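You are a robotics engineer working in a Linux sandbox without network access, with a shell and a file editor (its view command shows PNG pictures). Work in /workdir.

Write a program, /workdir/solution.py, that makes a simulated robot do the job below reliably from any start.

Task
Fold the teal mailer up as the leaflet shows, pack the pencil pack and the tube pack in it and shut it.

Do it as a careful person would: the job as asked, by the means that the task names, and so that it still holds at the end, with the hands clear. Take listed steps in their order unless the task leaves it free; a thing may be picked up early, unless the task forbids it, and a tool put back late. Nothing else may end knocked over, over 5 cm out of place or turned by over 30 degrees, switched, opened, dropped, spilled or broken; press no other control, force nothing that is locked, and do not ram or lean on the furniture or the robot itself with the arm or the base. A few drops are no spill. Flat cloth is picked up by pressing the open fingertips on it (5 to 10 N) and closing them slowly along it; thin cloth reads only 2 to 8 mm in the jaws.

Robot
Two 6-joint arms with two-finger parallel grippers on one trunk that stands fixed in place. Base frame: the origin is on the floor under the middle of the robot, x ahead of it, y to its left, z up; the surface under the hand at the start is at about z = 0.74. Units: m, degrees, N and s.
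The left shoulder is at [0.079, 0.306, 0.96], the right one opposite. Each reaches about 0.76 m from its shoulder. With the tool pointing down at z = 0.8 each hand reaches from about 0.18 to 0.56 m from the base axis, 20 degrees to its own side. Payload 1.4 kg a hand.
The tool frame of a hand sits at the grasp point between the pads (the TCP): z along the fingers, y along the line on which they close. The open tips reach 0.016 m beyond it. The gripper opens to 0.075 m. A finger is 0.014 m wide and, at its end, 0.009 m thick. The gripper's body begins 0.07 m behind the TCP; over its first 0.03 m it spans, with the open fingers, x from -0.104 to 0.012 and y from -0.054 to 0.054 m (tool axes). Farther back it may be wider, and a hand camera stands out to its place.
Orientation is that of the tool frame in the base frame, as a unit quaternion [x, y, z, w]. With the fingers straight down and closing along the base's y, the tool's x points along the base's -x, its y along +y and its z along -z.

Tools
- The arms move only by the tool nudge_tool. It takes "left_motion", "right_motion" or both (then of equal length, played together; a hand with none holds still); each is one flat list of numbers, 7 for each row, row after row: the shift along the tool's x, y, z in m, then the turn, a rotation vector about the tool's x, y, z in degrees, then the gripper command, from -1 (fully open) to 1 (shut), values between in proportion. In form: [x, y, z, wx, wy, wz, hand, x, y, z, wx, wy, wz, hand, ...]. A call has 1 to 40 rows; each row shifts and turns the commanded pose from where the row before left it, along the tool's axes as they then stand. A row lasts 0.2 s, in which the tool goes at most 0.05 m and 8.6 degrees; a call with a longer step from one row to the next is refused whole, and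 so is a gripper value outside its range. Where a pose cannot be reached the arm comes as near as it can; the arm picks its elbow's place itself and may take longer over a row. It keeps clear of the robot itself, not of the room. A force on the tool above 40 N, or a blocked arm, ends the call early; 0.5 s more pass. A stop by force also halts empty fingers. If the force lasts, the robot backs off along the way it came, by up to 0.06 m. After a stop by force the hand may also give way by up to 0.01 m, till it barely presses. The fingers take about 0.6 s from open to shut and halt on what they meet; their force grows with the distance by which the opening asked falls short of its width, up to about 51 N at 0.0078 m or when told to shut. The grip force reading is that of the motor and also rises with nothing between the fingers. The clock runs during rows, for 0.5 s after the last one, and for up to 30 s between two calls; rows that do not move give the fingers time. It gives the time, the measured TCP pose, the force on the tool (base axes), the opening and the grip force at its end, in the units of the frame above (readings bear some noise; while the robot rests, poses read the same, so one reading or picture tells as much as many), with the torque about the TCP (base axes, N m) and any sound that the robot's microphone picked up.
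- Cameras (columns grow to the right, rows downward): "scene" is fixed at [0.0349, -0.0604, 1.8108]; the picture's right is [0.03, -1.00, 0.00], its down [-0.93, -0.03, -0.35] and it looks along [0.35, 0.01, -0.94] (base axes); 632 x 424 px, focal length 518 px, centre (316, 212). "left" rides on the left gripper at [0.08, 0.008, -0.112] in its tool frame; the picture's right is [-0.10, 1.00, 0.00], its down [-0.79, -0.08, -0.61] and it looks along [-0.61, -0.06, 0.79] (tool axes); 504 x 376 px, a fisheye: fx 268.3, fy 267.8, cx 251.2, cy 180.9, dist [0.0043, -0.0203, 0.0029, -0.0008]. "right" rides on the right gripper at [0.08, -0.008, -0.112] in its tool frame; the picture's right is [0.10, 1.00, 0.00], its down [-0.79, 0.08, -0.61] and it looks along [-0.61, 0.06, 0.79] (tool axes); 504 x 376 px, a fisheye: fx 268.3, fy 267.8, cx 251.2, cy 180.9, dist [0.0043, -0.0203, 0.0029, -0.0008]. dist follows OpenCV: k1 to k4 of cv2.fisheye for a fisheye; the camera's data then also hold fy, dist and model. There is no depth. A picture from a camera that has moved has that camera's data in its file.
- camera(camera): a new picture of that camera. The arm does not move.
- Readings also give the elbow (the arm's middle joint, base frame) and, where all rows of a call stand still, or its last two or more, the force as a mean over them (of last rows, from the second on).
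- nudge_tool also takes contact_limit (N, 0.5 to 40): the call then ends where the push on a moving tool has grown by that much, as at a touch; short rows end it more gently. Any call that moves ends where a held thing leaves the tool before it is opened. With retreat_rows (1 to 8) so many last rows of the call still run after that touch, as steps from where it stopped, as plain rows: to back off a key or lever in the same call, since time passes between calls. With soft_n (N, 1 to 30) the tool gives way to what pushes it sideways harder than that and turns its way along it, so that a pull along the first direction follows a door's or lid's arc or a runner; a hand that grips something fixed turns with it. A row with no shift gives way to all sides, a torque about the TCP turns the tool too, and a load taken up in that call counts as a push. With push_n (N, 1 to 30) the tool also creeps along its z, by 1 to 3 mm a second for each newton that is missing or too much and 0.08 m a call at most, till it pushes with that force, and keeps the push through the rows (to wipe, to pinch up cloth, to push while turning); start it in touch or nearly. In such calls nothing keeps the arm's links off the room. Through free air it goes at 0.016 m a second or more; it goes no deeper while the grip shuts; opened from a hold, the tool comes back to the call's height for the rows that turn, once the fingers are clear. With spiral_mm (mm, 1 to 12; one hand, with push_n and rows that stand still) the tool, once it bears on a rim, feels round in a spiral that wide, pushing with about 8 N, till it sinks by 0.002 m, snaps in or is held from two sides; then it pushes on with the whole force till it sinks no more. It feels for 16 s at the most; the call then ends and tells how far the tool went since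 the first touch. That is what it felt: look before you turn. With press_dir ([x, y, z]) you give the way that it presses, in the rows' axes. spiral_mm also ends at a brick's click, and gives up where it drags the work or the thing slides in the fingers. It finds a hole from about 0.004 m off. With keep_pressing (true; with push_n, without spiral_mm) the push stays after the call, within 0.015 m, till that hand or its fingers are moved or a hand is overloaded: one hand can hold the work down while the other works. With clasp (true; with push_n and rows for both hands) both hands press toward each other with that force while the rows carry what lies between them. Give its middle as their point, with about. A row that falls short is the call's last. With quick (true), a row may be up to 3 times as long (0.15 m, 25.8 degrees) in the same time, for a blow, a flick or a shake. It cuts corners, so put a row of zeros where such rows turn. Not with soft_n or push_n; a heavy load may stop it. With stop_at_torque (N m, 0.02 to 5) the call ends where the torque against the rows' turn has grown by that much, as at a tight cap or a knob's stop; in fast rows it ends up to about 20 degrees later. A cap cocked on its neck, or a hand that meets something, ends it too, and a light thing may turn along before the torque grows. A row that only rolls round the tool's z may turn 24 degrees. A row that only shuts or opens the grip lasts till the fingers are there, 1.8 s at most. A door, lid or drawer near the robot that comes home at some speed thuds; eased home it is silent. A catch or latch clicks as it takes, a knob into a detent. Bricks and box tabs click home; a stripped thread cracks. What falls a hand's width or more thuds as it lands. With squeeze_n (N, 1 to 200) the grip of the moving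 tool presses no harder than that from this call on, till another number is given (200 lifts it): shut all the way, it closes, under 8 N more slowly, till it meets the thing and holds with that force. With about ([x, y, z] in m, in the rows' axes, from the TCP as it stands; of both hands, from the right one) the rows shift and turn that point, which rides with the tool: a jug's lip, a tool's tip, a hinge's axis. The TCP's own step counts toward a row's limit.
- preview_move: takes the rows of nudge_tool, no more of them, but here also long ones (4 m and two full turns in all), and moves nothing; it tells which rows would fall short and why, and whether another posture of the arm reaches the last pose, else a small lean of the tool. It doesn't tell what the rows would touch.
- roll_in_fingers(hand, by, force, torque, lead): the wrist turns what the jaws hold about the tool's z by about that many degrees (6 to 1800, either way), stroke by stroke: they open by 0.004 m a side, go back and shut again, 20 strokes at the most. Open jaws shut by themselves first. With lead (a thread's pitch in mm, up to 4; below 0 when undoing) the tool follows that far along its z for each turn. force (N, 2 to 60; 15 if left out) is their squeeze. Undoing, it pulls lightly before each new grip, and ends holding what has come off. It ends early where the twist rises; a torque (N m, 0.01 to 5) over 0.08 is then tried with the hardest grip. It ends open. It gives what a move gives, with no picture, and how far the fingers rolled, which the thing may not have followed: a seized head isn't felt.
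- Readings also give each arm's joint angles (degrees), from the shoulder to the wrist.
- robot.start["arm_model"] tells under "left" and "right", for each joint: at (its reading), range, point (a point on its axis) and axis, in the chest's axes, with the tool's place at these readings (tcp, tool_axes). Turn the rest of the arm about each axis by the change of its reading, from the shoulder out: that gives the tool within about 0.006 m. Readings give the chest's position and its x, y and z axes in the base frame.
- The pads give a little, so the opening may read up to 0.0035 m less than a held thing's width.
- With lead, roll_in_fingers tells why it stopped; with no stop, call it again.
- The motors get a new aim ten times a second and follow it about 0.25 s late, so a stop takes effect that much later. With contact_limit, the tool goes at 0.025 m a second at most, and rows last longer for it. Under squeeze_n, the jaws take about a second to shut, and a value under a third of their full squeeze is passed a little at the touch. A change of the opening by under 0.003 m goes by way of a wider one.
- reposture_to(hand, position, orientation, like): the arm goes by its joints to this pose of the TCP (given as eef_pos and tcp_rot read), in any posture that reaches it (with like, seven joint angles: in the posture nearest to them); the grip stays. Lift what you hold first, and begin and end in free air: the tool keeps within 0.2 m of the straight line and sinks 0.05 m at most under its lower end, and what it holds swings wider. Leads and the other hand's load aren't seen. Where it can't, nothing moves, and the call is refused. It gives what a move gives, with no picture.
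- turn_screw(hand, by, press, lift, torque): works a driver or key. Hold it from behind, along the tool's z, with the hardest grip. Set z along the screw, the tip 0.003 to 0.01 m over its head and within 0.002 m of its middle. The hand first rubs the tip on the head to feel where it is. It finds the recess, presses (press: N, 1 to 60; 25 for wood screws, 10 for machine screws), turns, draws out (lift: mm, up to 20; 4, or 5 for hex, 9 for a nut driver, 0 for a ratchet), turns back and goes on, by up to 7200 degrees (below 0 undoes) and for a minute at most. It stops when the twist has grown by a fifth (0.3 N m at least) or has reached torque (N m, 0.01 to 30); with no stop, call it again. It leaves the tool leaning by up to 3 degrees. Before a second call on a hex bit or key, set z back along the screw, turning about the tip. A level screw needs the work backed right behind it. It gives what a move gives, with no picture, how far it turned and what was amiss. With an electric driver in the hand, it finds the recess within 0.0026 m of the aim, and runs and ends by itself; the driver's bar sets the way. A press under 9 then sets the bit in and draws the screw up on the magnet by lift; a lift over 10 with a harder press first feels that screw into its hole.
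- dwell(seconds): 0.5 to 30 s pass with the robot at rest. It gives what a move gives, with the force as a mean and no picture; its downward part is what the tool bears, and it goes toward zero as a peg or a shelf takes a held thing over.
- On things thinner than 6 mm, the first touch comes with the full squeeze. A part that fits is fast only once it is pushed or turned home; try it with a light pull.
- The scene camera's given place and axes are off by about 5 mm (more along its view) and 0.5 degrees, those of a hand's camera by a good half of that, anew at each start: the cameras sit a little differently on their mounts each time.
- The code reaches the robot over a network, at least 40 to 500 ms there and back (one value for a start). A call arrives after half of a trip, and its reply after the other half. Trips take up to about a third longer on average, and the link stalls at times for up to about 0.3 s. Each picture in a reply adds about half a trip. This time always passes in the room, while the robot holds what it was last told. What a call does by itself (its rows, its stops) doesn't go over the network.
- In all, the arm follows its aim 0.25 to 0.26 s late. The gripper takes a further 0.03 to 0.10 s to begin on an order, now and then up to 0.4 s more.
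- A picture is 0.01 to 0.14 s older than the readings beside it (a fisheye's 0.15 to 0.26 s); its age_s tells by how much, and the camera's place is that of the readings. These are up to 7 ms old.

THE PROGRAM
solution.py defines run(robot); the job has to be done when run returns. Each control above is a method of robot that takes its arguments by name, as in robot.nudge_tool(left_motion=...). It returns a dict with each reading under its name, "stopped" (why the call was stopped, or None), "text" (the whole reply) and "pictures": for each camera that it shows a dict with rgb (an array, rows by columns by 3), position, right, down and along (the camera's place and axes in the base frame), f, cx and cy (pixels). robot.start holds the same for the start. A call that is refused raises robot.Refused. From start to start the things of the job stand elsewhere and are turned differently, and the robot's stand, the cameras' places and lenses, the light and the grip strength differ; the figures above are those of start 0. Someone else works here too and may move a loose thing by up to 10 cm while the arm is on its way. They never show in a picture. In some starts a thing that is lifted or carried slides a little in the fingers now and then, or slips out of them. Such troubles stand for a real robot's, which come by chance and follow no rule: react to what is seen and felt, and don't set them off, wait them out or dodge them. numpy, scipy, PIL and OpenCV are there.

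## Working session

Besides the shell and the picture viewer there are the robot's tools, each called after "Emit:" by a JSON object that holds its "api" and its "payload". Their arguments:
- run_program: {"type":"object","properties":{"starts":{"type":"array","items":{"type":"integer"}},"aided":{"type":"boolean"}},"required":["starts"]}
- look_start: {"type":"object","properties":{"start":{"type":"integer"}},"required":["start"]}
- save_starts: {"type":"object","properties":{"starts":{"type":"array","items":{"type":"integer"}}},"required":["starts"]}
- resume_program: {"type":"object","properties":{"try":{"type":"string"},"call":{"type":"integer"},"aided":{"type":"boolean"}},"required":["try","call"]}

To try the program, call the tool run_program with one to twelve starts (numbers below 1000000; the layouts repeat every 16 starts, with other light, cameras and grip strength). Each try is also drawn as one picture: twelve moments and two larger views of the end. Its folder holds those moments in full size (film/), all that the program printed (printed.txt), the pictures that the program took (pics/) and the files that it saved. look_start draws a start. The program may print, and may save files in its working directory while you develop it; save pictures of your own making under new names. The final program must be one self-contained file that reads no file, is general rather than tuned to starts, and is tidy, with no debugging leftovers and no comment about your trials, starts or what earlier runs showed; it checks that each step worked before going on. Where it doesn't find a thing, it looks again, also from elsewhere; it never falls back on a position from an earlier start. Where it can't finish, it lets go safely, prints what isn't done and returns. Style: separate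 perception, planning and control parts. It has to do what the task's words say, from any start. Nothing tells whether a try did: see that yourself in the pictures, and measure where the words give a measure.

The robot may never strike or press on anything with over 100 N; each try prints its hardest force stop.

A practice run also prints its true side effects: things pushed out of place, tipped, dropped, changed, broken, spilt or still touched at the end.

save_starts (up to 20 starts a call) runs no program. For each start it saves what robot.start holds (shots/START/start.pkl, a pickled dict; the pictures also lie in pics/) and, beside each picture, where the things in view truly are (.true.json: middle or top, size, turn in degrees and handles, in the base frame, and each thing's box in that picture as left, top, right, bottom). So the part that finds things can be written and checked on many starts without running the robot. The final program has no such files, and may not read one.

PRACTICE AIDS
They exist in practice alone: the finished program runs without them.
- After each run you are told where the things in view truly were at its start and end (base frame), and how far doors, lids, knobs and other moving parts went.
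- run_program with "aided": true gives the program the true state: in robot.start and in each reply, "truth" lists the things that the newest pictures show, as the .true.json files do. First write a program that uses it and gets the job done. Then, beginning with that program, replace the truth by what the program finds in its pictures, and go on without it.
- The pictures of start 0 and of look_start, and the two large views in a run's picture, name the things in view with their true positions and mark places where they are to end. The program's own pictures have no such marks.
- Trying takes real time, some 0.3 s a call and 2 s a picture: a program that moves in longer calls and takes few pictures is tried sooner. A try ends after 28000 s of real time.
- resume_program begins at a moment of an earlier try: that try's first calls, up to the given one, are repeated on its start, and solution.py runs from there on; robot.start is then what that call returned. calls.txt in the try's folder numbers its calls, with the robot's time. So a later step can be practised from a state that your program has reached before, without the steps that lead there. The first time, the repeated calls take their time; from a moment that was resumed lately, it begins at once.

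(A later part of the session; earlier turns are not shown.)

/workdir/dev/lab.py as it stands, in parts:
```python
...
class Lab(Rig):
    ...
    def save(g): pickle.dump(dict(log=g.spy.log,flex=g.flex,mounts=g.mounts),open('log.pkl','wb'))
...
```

Emit:
{"api": "resume_program", "payload": {"try": "062_start11", "call": 140, "aided": true}}

```text
start 11: the program ran to its end; ended at 455 s after 59 calls; force stops 0; side effects: none; picture: runs/068_start11/film.png
truly, at the start (base frame, m): teal mailer middle [0.42, -0.096, 0.741], turned -115.0 degrees; pencil pack middle [0.562, 0.269, 0.748], turned -137.0 degrees; teal mailer inside top [0.424, -0.098, 0.743], turned -115.0 degrees; tube pack middle [0.618, -0.369, 0.748], turned 166.0 degrees; teal mailer right inner wall middle [0.343, -0.26, 0.741], turned to -0.0 degrees (shut 90.0, open 0.0); teal mailer right wall top middle [0.356, -0.232, 0.741], turned to -0.0 degrees (shut 90.0, open 0.0); teal mailer right outer wall middle [0.37, -0.202, 0.741], turned to -0.0 degrees (shut 90.0, open 0.0); teal mailer right back ear middle [0.446, -0.227, 0.741], turned to 0.0 degrees (shut 90.0, open 0.0); teal mailer right front ear middle [0.303, -0.159, 0.741], turned to -0.0 degrees (shut 90.0, open 0.0); teal mailer right lid wing middle [0.523, -0.253, 0.741], turned to 0.0 degrees (shut 90.0, open 0.0)
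truly, at the end (base frame, m): teal mailer middle [0.399, 0.036, 0.741], turned -91.0 degrees; pencil pack middle [0.396, 0.049, 0.751], turned 90.0 degrees; teal mailer left wall top middle [0.4, 0.121, 0.801], turned to 73.8 degrees (shut 90.0, open 0.0); teal mailer left front ear middle [0.367, 0.121, 0.772], turned to 89.8 degrees (shut 90.0, open 0.0); teal mailer left outer wall middle [0.4, 0.124, 0.771], turned to 89.7 degrees (shut 90.0, open 0.0); teal mailer left inner wall middle [0.4, 0.117, 0.773], turned to 105.3 degrees (shut 90.0, open 0.0); teal mailer right wall top middle [0.398, -0.049, 0.8], turned to 74.2 degrees (shut 90.0, open 0.0); teal mailer right front ear middle [0.365, -0.049, 0.772], turned to 89.8 degrees (shut 90.0, open 0.0); teal mailer right outer wall middle [0.398, -0.053, 0.771], turned to 89.7 degrees (shut 90.0, open 0.0); teal mailer right inner wall middle [0.398, -0.046, 0.773], turned to 104.8 degrees (shut 90.0, open 0.0); teal mailer front wall middle [0.344, 0.037, 0.77], turned to 81.6 degrees (shut 90.0, open 0.0); teal mailer lid middle [0.4, 0.036, 0.797], turned to 91.5 degrees (shut 90.0, open 0.0); teal mailer tuck flap middle [0.35, 0.036, 0.769], turned to 87.8 degrees (shut 90.0, open 0.0); teal mailer right lid wing middle [0.399, -0.039, 0.776], turned to 96.2 degrees (shut 90.0, open 0.0); teal mailer right back ear middle [0.427, -0.05, 0.769], turned to 89.5 degrees (shut 90.0, open 0.0); teal mailer back wall middle [0.45, 0.035, 0.771], turned to 91.2 degrees (shut 90.0, open 0.0)
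truly, parts that move: teal mailer right inner wall turns from 90 (shut) to 0 (open) degrees: -0 at the start, -0 to 111.2 on the way, 104.8 at the end; teal mailer right wall top turns from 90 (shut) to 0 (open) degrees: -0 at the start, -0 to 88.3 on the way, 74.2 at the end; teal mailer right outer wall turns from 90 (shut) to 0 (open) degrees: -0 at the start, -0 to 90.4 on the way, 89.7 at the end; teal mailer right back ear turns from 90 (shut) to 0 (open) degrees: 0 at the start, -42.1 to 158.8 on the way, 89.5 at the end; teal mailer right front ear turns from 90 (shut) to 0 (open) degrees: -0 at the start, -0.2 to 171.5 on the way, 89.8 at the end; teal mailer right lid wing turns from 90 (shut) to 0 (open) degrees: 0 at the start, -0.1 to 172 on the way, 96.2 at the end; teal mailer left outer wall turns from 90 (shut) to 0 (open) degrees: 89.2 at the start, 89.2 to 90.4 on the way, 89.7 at the end; teal mailer left inner wall turns from 90 (shut) to 0 (open) degrees: 103.3 at the start, 103.3 to 112.5 on the way, 105.3 at the end
0 -1] w24 g0
177 behind t404 [393 25 -99] lid=-2 tuck=11 wing+=0 wing-=172 |R[111 72 110] e[-3 -0 -2] F[1 1 1] w0 g36
178 w65 t406 [389 28 -101] lid=-2 tuck=11 wing+=53 wing-=172 |R[103 59 110] e[3 8 -2] F[3 3 0] w39 g0
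179 w125 t408 [392 29 -99] lid=-3 tuck=11 wing+=138 wing-=172 |L[-60 48 111] e[-4 -5 -8] F[-1 -1 0] w3 g51 |R[62 52 113] e[-4 9 0] F[3 -2 -0] w43 g0
180 flat t410 [396 30 -99] lid=-0 tuck=3 wing+=172 wing-=172 |R[58 46 115] e[2 -1 3] F[5 -2 3] w4 g51
182 left t414 [397 29 -98] lid=-1 tuck=11 wing+=96 wing-=172 |R[141 42 151] e[-1 0 -1] F[-1 -2 -1] w39 g0
MARK wing2 182
183 behind t420 [397 29 -98] lid=-2 tuck=11 wing+=96 wing-=172 |R[-3 70 193] e[-3 -2 0] F[-2 2 -1] w0 g40
184 swept t424 [397 28 -98] lid=-1 tuck=100 wing+=96 wing-=172 |L[-59 46 111] e[-5 -3 -8] F[-1 -1 2] w4 g50 |R[-0 25 163] e[1 12 12] F[2 0 6] w0 g40
MARK swept 184
185 steer 30 t426 [400 32 -94] lid=29 tuck=106 wing+=96 wing-=172 |L[-58 21 105] e[-3 -0 -6] F[-1 4 -1] w4 g51 |R[2 -17 140] e[0 12 16] F[2 -4 8] w0 g39
186 steer 55 t428 [406 36 -93] lid=57 tuck=116 wing+=96 wing-=172 |L[-58 3 85] e[-6 5 -8] F[-2 6 2] w3 g51 |R[1 -43 102] e[-3 12 14] F[4 -7 7] w0 g39
187 steer 64 t429 [408 37 -93] lid=66 tuck=115 wing+=96 wing-=172 |L[-58 -2 77] e[-7 7 -7] F[-1 5 1] w3 g51 |R[0 -48 86] e[-4 11 12] F[2 -7 6] w0 g39
188 steer 71 t430 [408 37 -92] lid=69 tuck=116 wing+=96 wing-=172 |L[-58 -4 73] e[-6 6 -4] F[-3 5 6] w3 g51 |R[-3 -49 76] e[-6 13 13] F[1 -5 6] w0 g39
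MARK in 188
190 released t433 [401 33 -94]tilt2 lid=68 tuck=98 wing+=96 wing-=172 |L[-61 -2 76] e[-5 3 -2] F[-1 2 3] w3 g51 |R[-1 -67 118] e[-1 0 -2] F[-1 -0 -1] w0 g39
191 on top t435 [401 34 -94]tilt1 lid=69 tuck=98 wing+=96 wing-=172 |L[-60 -2 75] e[-5 3 -3] F[0 1 1] w3 g51 |R[1 -37 101] e[-2 -1 8] F[3 -1 10] w0 g40
192 out t438 [401 40 -91] lid=72 tuck=97 wing+=96 wing-=103 |L[-118 -27 93] e[-1 -1 -1] F[0 -0 -1] w12 g0 |R[3 -35 95] e[-4 0 2] F[1 0 4] w0 g39
MARK out 192
193 pressed t440 [399 36 -91] lid=91 tuck=88 wing+=96 wing-=103 |R[3 -41 62] e[1 -3 -3] F[2 -1 13] w0 g40
194 pressed t441 [399 36 -91] front=82 front ear+=90 front ear-=90 lid=92 tuck=88 wing+=96 wing-=103 |R[4 -41 61] e[1 -4 -1] F[2 -2 15] w0 g39
MARK pressed 194
196 off t445 [399 36 -91] front=82 front ear+=90 front ear-=90 lid=92 tuck=88 wing+=96 wing-=103
199 end t455 [399 36 -91] back=91* back ear+=90* back ear-=90 front=82 front ear+=90 front ear-=90 inner+=105 inner-=105 lid=92 outer+=90 outer-=90 top+=74 top-=74 tuck=88 wing+=96* wing-=103
```

```bash
cd /workdir; grep -n "EXTRA\|pack" runs/068_start11/printed.txt | cut -c1-200; python - <<'EOF'
from PIL import Image
im=Image.open('/workdir/runs/068_start11/film.png'); im.crop((0,600,1280,1000)).save('/workdir/tmp/a.png')
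EOF
ls runs/068_start11 runs/068_start11/pics
```

```text
2:put pencil pack margin 14 b -10
5:put tube pack margin 20 b -25
8:MARK packed 158
9:pencil pack [-13 -3 11]
10:tube pack [3 0 28]
runs/068_start11:
calls.txt
film
film.png
in.st
log.pkl
out.st
packed.st
pics
pressed.st
printed.txt
raised.st
s189.png
s195.png
s199.png
solution.py
swept.st
wing1.st
wing2.st

runs/068_start11/pics:
240_scene.json
240_scene.png
246_scene.json
246_scene.png
250_scene.json
250_scene.png
```

View /workdir/tmp/a.png

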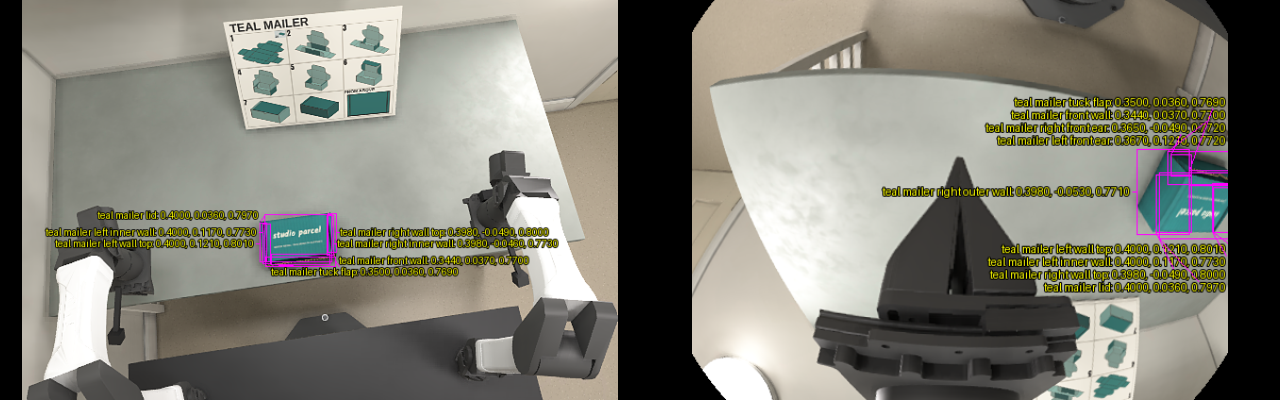

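```bash
cd /workdir; cat src/b_perception.py
```

```text
from a_geometry import *
# ======================================================================================
# Perception
# ======================================================================================


class Picture:
    """A picture with its camera model and the colour channels that the fits use."""

    def __init__(self, data):
        self.rgb = np.asarray(data["rgb"])
        left, _, right = np.linalg.svd(np.column_stack([data["right"], data["down"], data["along"]]))
        self.given = pose(data["position"], left @ right)
        self.focal = np.array([data["f"], data.get("fy", data["f"])], float)
        self.centre = np.array([data["cx"], data["cy"]], float)
        self.dist = np.array(data["dist"]) if data.get("model") == "fisheye" else None
        colour = cv2.GaussianBlur(self.rgb.astype(np.float32), (0, 0), 0.6)
        self.grey = colour.mean(2)
        self.shade = np.log(self.grey + 12)
        cyan = (colour[..., 1] + colour[..., 2]) / 2
        self.chroma = cyan - colour[..., 0]
        self.teal = self.chroma / (cyan + 12)

    def _stretch(self, t):
        k, t2 = self.dist, t * t
        return 1 + t2 * (k[0] + t2 * (k[1] + t2 * (k[2] + t2 * k[3])))

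    def project(self, T, points):
        X = (np.asarray(points, float) - T[:3, 3]) @ T[:3, :3]
        if self.dist is None:
            return X[..., :2] / np.maximum(X[..., 2:], 1e-3) * self.focal + self.centre
        r = np.linalg.norm(X[..., :2], axis=-1, keepdims=True) + 1e-12
        t = np.minimum(np.arctan2(r, X[..., 2:]), 1.7)
        return X[..., :2] / r * t * self._stretch(t) * self.focal + self.centre

    def rays(self, T, pixels):
        m = (np.asarray(pixels, float) - self.centre) / self.focal
        if self.dist is None:
            return unit(np.concatenate([m, np.ones(m.shape[:-1] + (1,))], -1)) @ T[:3, :3].T
        t = d = np.linalg.norm(m, axis=-1, keepdims=True) + 1e-12
        for _ in range(8):
            t = d / self._stretch(t)
        return np.concatenate([m / d * np.sin(t), np.cos(t)], -1) @ T[:3, :3].T

    def on_level(self, T, pixels, height):
        rays = self.rays(T, pixels)
        return T[:3, 3] + rays * (height - T[2, 3]) / np.minimum(rays[..., 2:], -1e-3)

    @staticmethod
    def read(channel, pixels, outside=0.0):
        return map_coordinates(channel, [pixels[..., 1], pixels[..., 0]], order=1, cval=outside)


def nominal_mount(hand):
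    s = SIDE[hand]
    return pose([0.0803, s * 0.0078, -0.1116], frame([-0.6091, -s * 0.0598, 0.7908], np.array([-s * 0.0977, 0.9952, 0])))


def find_mount(picture, hand):
    """Where the camera sits on its gripper, from the outline of the open fingers."""
    outlines = (([[5, 3.33, 18.57], [5, 8.37, -9.78], [5, 27.06, -55]], (8, 8), 1),
                ([[-2.85, 0, 18.57], [-40.74, 2.28, -20], [-60.83, 4.41, -40]], (8, 4), -1),
                ([[4, 0, 18.57], [4, 3.33, 18.57]], (2,), 1))
    points, tangents = [], []
    for s in (1, -1):
        for corners, counts, sense in outlines:
            corners = np.array(corners, float)
            for a, b, count in zip(corners[:-1], corners[1:], counts):
                for t in np.arange(1, count + 1) / (count + 1):
                    points.append((a + (b - a) * t + [0, 37.5, 0]) * [MM, s * MM, MM])
                    tangents.append(unit((b - a) * sense * s * [1, s, 1]))
    points, tangents = np.array(points), np.array(tangents)
    scale = np.array([3 * MM] * 3 + [np.radians(0.25)] * 3)
    nominal, x = nominal_mount(hand), np.zeros(6)
    for reach in (14, 10, 6, 3, 3):
        T = nudged(nominal, x * scale)
        pixels = picture.project(T, points)
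        normals = unit((picture.project(T, points + tangents * MM) - pixels)[:, ::-1] * [1, -1])
        t = np.arange(-reach - 1, reach + 1.01, 0.25)
        profile = picture.read(picture.grey, pixels[:, None] + t[:, None] * normals[:, None])
        rise = profile[:, 8:] - profile[:, :-8]
        best, top = rise.argmax(1), rise.max(1)
        good = (top > 25) & (best > 0) & (best < rise.shape[1] - 1)
        weight = np.maximum(rise - 0.6 * top[:, None], 0) * (abs(np.arange(rise.shape[1]) - best[:, None]) < 8)
        found = pixels + normals * ((weight @ t[4:-4]) / (weight.sum(1) + 1e-9))[:, None]

        def misfit(y):
            gaps = ((picture.project(nudged(nominal, y * scale), points) - found) * normals).sum(1)
            return np.concatenate([gaps * good / 0.3, y])

        x = least_squares(misfit, x, loss="soft_l1", f_scale=2).x
    return nudged(nominal, x * scale)


def gripper_solids(opening):
    """Convex pieces of a gripper in its tool frame, each as its corner points."""
    finger = np.array([[6, 0, 19], [6, 4, 19], [-5, 0, 19], [-5, 4, 19], [6, 28, -57], [6, 0, -57], [0, 28, -72], [0, 0, -72],
                       [-42, 0, -20], [-42, 10, -20], [-100, 0, -52], [-100, 22, -57]]) * MM
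    body = np.array([[x, y, z] for x in (-104, 8) for y in (-52, 52) for z in (-70, -100)]) * MM
    return [(finger + [0, opening / 2, 0]) * [1, s, 1] for s in (1, -1)] + [body]


def robot_mask(picture, camera, arms, own=None):
    """True where the picture is clear of the robot. arms: hand -> (joint angles, tool pose, opening)."""
    hidden = np.zeros(picture.grey.shape, np.uint8)
    for hand, (q, tool, opening) in arms.items():
        drawn = np.zeros_like(hidden)
        for solid in gripper_solids(opening):
            corners = apply(tool, solid)
            filled = np.concatenate([corners, ((corners[:, None] + corners) / 2).reshape(-1, 3)])
            filled = filled[(filled - camera[:3, 3]) @ camera[:3, 2] > -0.01]
            if len(filled) > 2:
                cv2.fillConvexPoly(drawn, cv2.convexHull(np.round(picture.project(camera, filled)).astype(np.int32)), 1)
        joints = KINEMATICS[hand].chain(q)[1]
        rods = [(joints[5], apply(tool, [-0.044, 0, -0.1]), 0.045), (joints[3], joints[5], 0.05)]
        if hand != own:
            rods += [(joints[1], joints[2], 0.05), (joints[2], joints[3], 0.05),
                     (apply(tool, [0, 0, -0.11]), apply(tool, [0.085, 0, -0.118]), 0.025)]
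        for a, b, radius in rods:
            for p in np.linspace(a, b, 10):
                away = p - camera[:3, 3]
                if away @ camera[:3, 2] > 0.02:
                    size = picture.focal[0] * np.arcsin(min(radius / np.linalg.norm(away), 1.0))
                    cv2.circle(drawn, tuple(int(c) for c in picture.project(camera, p)), int(size), 1, -1)
        grow = 7 if hand == own or own is None else 21
        hidden |= cv2.dilate(drawn, np.ones((grow, grow), np.uint8))
    if picture.dist is not None:
        rows, columns = np.indices(hidden.shape)
        hidden[np.hypot(columns - picture.centre[0], rows - picture.centre[1]) > 268] = 1
    hidden[:3], hidden[-3:], hidden[:, :3], hidden[:, -3:] = 1, 1, 1, 1
    return hidden == 0


def _outline_samples():
    rows = []
    for k, panel in enumerate(PANELS):
        for side, (a, b) in enumerate(zip(panel.outline, np.roll(panel.outline, -1, 0))):
            count = max(1, int(np.linalg.norm(b - a) / (4 * MM)))
            for t in (np.arange(count) + 0.5) / count:
                p = a + (b - a) * t
                beyond = p + panel.normals[side] * MM
                joined = [j for j, other in enumerate(PANELS) if side in panel.creases and j != k
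                          and (PARENT[j] == k or PARENT[k] == j) and other.contains(beyond)]
                if not (panel.name == "front" and abs(p[0]) < 12 * MM and p[1] < -0.1):
                    rows.append((k, p, panel.along[side], panel.normals[side], joined[0] if joined else -1))
    return [np.array(column) for column in zip(*rows)]


EDGE_PANEL, EDGE_POINT, EDGE_ALONG, EDGE_NORMAL, EDGE_JOINED = _outline_samples()


def cast(poses, eye, rays):
    """For rays from the eye, the distance to each panel's near face (infinite where it is missed)."""
    depth = np.full((len(rays), len(PANELS)), np.inf)
    for k, (panel, T) in enumerate(zip(PANELS, poses)):
        origin, local = (eye - T[:3, 3]) @ T[:3, :3], rays @ T[:3, :3]
        t = (np.sign(origin[2]) * CARD / 2 - origin[2]) / (local[:, 2] + 1e-12)
        hit = (t > 0) & panel.contains(origin + t[:, None] * local)
        depth[hit, k] = t[hit]
    return depth


class Outline:
    """The borders of the mailer's teal faces that a camera should see."""

    def __init__(self, picture, camera, poses, clear):
        eye = camera[:3, 3]
        facing = ((eye - poses[:, :3, 3]) * poses[:, :3, 2]).sum(1)
        R, sense = poses[EDGE_PANEL, :3, :3], np.sign(facing)[EDGE_PANEL]
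        points = np.einsum("nij,nj->ni", R, EDGE_POINT + np.outer(sense, UP) * CARD / 2) + poses[EDGE_PANEL, :3, 3]
        pixels = picture.project(camera, points)
        outward = picture.project(camera, points + np.einsum("nij,nj->ni", R, EDGE_NORMAL) * MM) - pixels
        along = picture.project(camera, points + np.einsum("nij,nj->ni", R, EDGE_ALONG) * MM) - pixels
        normals = unit(along[:, ::-1] * [1, -1])
        spread = (outward * normals).sum(1)
        normals *= np.sign(spread)[:, None]
        rows = np.arange(len(points))
        inside = cast(poses, eye, picture.rays(camera, pixels - 2 * normals))
        beyond = cast(poses, eye, picture.rays(camera, pixels + 3 * normals))
        own = inside[rows, EDGE_PANEL]
        open_air = np.isinf(beyond.min(1))
        crease = EDGE_JOINED >= 0
        covered = beyond.min(1) < np.linalg.norm(points - eye, axis=1) - 6 * MM
        keep = np.isfinite(own) & (own <= inside.min(1) + 1e-4) & ~covered & (abs(spread) > 0.05)
        keep &= open_air | ~crease & (beyond.min(1) > own + 8 * MM)
        free = clear.astype(np.float32)
        keep &= (picture.read(free, pixels - 2 * normals) > 0.99) & (picture.read(free, pixels + 2 * normals) > 0.99)
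        self.panel, self.points, self.pixels = EDGE_PANEL[keep], points[keep], pixels[keep]
        self.normals, self.open_air, self.crease = normals[keep], open_air[keep], crease[keep]
        self.weight = np.minimum(np.linalg.norm(along[keep], axis=1), 1.0) * np.where(self.crease, 0.4, 1.0)
        moved = picture.project(camera, self.points[:, None] + np.eye(3) * 1e-5) - self.pixels[:, None]
        self.gain = np.einsum("nij,nj->ni", moved, self.normals) / 1e-5

    def response(self, picture, clear, reach):
        """How much each place on each border's normal looks like the end of a teal face."""
        t = np.arange(-reach - 3, reach + 3.01, 0.5)
        line = self.pixels[:, None] + t[:, None] * self.normals[:, None]
        teal, chroma, shade = (picture.read(c, line) for c in (picture.teal, picture.chroma, picture.shade))
        free = picture.read(clear.astype(np.float32), line)[:, 6:-6] > 0.99
        inner, outer = teal[:, 2:-10], np.minimum(teal[:, 8:-4], teal[:, 11:-1])
        fall = (chroma[:, 4:-8] - chroma[:, 8:-4]) / (np.maximum(chroma[:, 2:-10], 0) + 8)
        ends = np.clip(fall, 0, 1) * np.clip((inner - outer) / 0.25, 0, 1)
        step = np.clip(abs(shade[:, 4:-8] - shade[:, 8:-4]) * 1.5, 0, 0.5) * ~self.open_air[:, None]
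        strength = np.maximum(ends, step) * np.clip((np.minimum(inner, teal[:, :-12]) - 0.15) / 0.1, 0, 1)
        return t[6:-6], strength * free


class Belief:
    """Gaussian belief about the mailer's place and creases, and the errors of arms and scene camera."""

    PLACE, ANGLES, SCENE, SIZE = slice(0, 6), slice(6, 22), slice(34, 40), 46
    JOINTS = {"left": slice(22, 28), "right": slice(28, 34)}
    LOCAL = slice(40, 46)
    LOCAL_SPREAD = np.array([2.5 * MM] * 3 + [np.radians(0.5)] * 3)

    def __init__(self):
        self.x = np.zeros(self.SIZE)
        spread = np.zeros(self.SIZE)
        spread[self.PLACE] = [0.02, 0.02, 0.3 * MM, 0.002, 0.002, 0.1]
        spread[self.ANGLES] = np.radians(0.3)
        spread[22:34] = np.radians([1, 1.5, 1.5, 2, 1.5, 1.5] * 2)
        spread[self.SCENE] = [5 * MM, 5 * MM, 10 * MM] + [np.radians(0.5)] * 3
        spread[self.LOCAL] = self.LOCAL_SPREAD
        self.P = np.diag(spread ** 2)

    def place(self, x=None):
        p = (self.x if x is None else x)[self.PLACE]
        return pose(p[:3] + [0, 0, TABLE], exp_rot([p[3], p[4], 0]) @ exp_rot([0, 0, p[5]]))

    def angle(self, name):
        return float(np.degrees(self.x[self.ANGLES][INDEX[name] - 1]))

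    def _loosen(self, k, value, spread):
        self.x[k] = value
        self.P[k, :], self.P[:, k] = 0, 0
        self.P[k, k] = spread ** 2

    def expect_angle(self, name, degrees, spread):
        self._loosen(self.ANGLES.start + INDEX[name] - 1, np.radians(degrees), np.radians(spread))

    def expect_place(self, M, shift, degrees):
        values = (M[0, 3], M[1, 3], 0, 0, 0, np.radians(yaw_of(M)))
        for k, spread in enumerate((shift, shift, 0.3 * MM, 0.004, 0.004, np.radians(degrees))):
            self._loosen(k, values[k], spread)

    def disturb(self, shift, degrees):
        for k, spread in ((0, shift), (1, shift), (5, np.radians(degrees))):
            self.P[k, k] += spread ** 2

    def tool(self, hand, q, x=None):
        x = self.x if x is None else x
        return nudged(KINEMATICS[hand].forward(q + x[self.JOINTS[hand]]), x[self.LOCAL])


class Sighting:
    """One picture, explained by the belief's state."""

    def __init__(self, belief, picture, arms, hand=None, mount=None):
        self.belief, self.picture, self.hand, self.mount = belief, picture, hand, mount
        self.q = arms[hand][0] if hand else None
        for k, spread in zip(range(belief.LOCAL.start, belief.SIZE), belief.LOCAL_SPREAD):
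            belief._loosen(k, 0.0, spread)
        seen = {h: (q + belief.x[belief.JOINTS[h]], belief.tool(h, q), opening) for h, (q, opening) in arms.items()}
        self.clear = robot_mask(picture, self.camera(belief.x), seen, hand)

    def camera(self, x):
        if self.hand:
            return self.belief.tool(self.hand, self.q, x) @ self.mount
        return nudged(self.picture.given, x[Belief.SCENE])

    def outline(self, x):
        """The visible borders at state x, and how far each moves across itself per unit of the state."""
        b, camera = self.belief, self.camera(x)
        poses = panel_poses(b.place(x), x[b.ANGLES])
        o = Outline(self.picture, camera, poses, self.clear)

        def about(origin):
            return np.hstack([o.gain, np.cross(o.points - origin, o.gain)])

        J = np.zeros((len(o.points), b.SIZE))
        J[:, b.PLACE] = about(b.place(x)[:3, 3])
        for k, panel in enumerate(PANELS[1:], 1):
            moment = np.cross(o.points - apply(poses[k], panel.hinge), o.gain)
            J[:, b.ANGLES.start + k - 1] = moment @ (poses[k][:3, :3] @ panel.axis) * CARRIED[o.panel, k - 1]
        if self.hand:
            J[:, b.LOCAL] = -about(b.tool(self.hand, self.q, x)[:3, 3])
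            J[:, b.JOINTS[self.hand]] = J[:, b.LOCAL] @ KINEMATICS[self.hand].jacobian(self.q + x[b.JOINTS[self.hand]])
        else:
            J[:, b.SCENE] = -about(camera[:3, 3])
        return o, J

    def search(self, x, random, trials=150):
        """The best of many guesses, each built by trusting a few edges in turn."""
        o, J = self.outline(x)
        if len(J) < 10:
            return x
        P0 = self.belief.P
        reach = float(np.clip(np.ceil(2.5 * np.sqrt(((J @ P0) * J).sum(1).max())), 4, 70))
        t, strength = o.response(self.picture, self.clear, reach)
        peaks = strength * (strength >= np.roll(strength, 1, 1)) * (strength >= np.roll(strength, -1, 1)) * (strength > 0.2)
        wide = cv2.GaussianBlur(cv2.dilate(np.minimum(strength * 2, 1).astype(np.float32), np.ones((1, 3))), (9, 1), 2)
        rows, best, best_score = np.arange(len(J)), x, -np.inf
        information = np.linalg.inv(P0)
        for _ in range(trials):
            d, P = self.belief.x - x, P0.copy()
            for _ in range(14):
                variance = ((J @ P) * J).sum(1) + 1
                i = random.choice(len(J), p=np.minimum(variance, 30) / np.minimum(variance, 30).sum())
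                odds = peaks[i] * np.exp(-0.5 * (t - J[i] @ d) ** 2 / variance[i])
                if random.random() * (odds.sum() + 0.03) < odds.sum():
                    gain = P @ J[i] / variance[i]
                    d = d + gain * (random.choice(t, p=odds / odds.sum()) - J[i] @ d)
                    P -= np.outer(gain, gain) * variance[i]
            column = np.clip(np.round((J @ d - t[0]) * 2).astype(int), 0, len(t) - 1)
            off = x + d - self.belief.x
            score = wide[rows, column] @ o.weight - 0.5 * off @ information @ off
            if score > best_score:
                best, best_score = x + d, score
        return best

    def refine(self, x, widths=(4, 3, 2, 1.5, 1, 1)):
        """Pull the borders onto the nearest edges; gives the state, its covariance and each border's match."""
        information = np.linalg.inv(self.belief.P)
        for width in widths:
            o, J = self.outline(x)
            t, strength = o.response(self.picture, self.clear, 3 * width + 1)
            best = (strength * np.exp(-0.5 * (t / (1.5 * width)) ** 2)).argmax(1)
            top = strength[np.arange(len(J)), best]
            near = np.maximum(strength - 0.6 * top[:, None], 0) * (abs(t - t[best][:, None]) <= 1.5)
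            gap = near @ t / (near.sum(1) + 1e-9)
            found = np.clip(top * 4 - 0.4, 0, 1)
            d = np.zeros(len(x))
            for _ in range(3):
                match = found / (1 + ((gap - J @ d) / width) ** 2)
                w = match * o.weight / 1.5 ** 2
                A = information + J.T @ (J * w[:, None])
                d = np.linalg.solve(A, J.T @ (w * gap) + information @ (self.belief.x - x))
            x = x + d
        return x, np.linalg.inv(A), o, match

    def fit(self, random):
        x = self.refine(self.search(self.belief.x, random), (4, 3))[0]
        return self.refine(self.search(x, random, 60))
```

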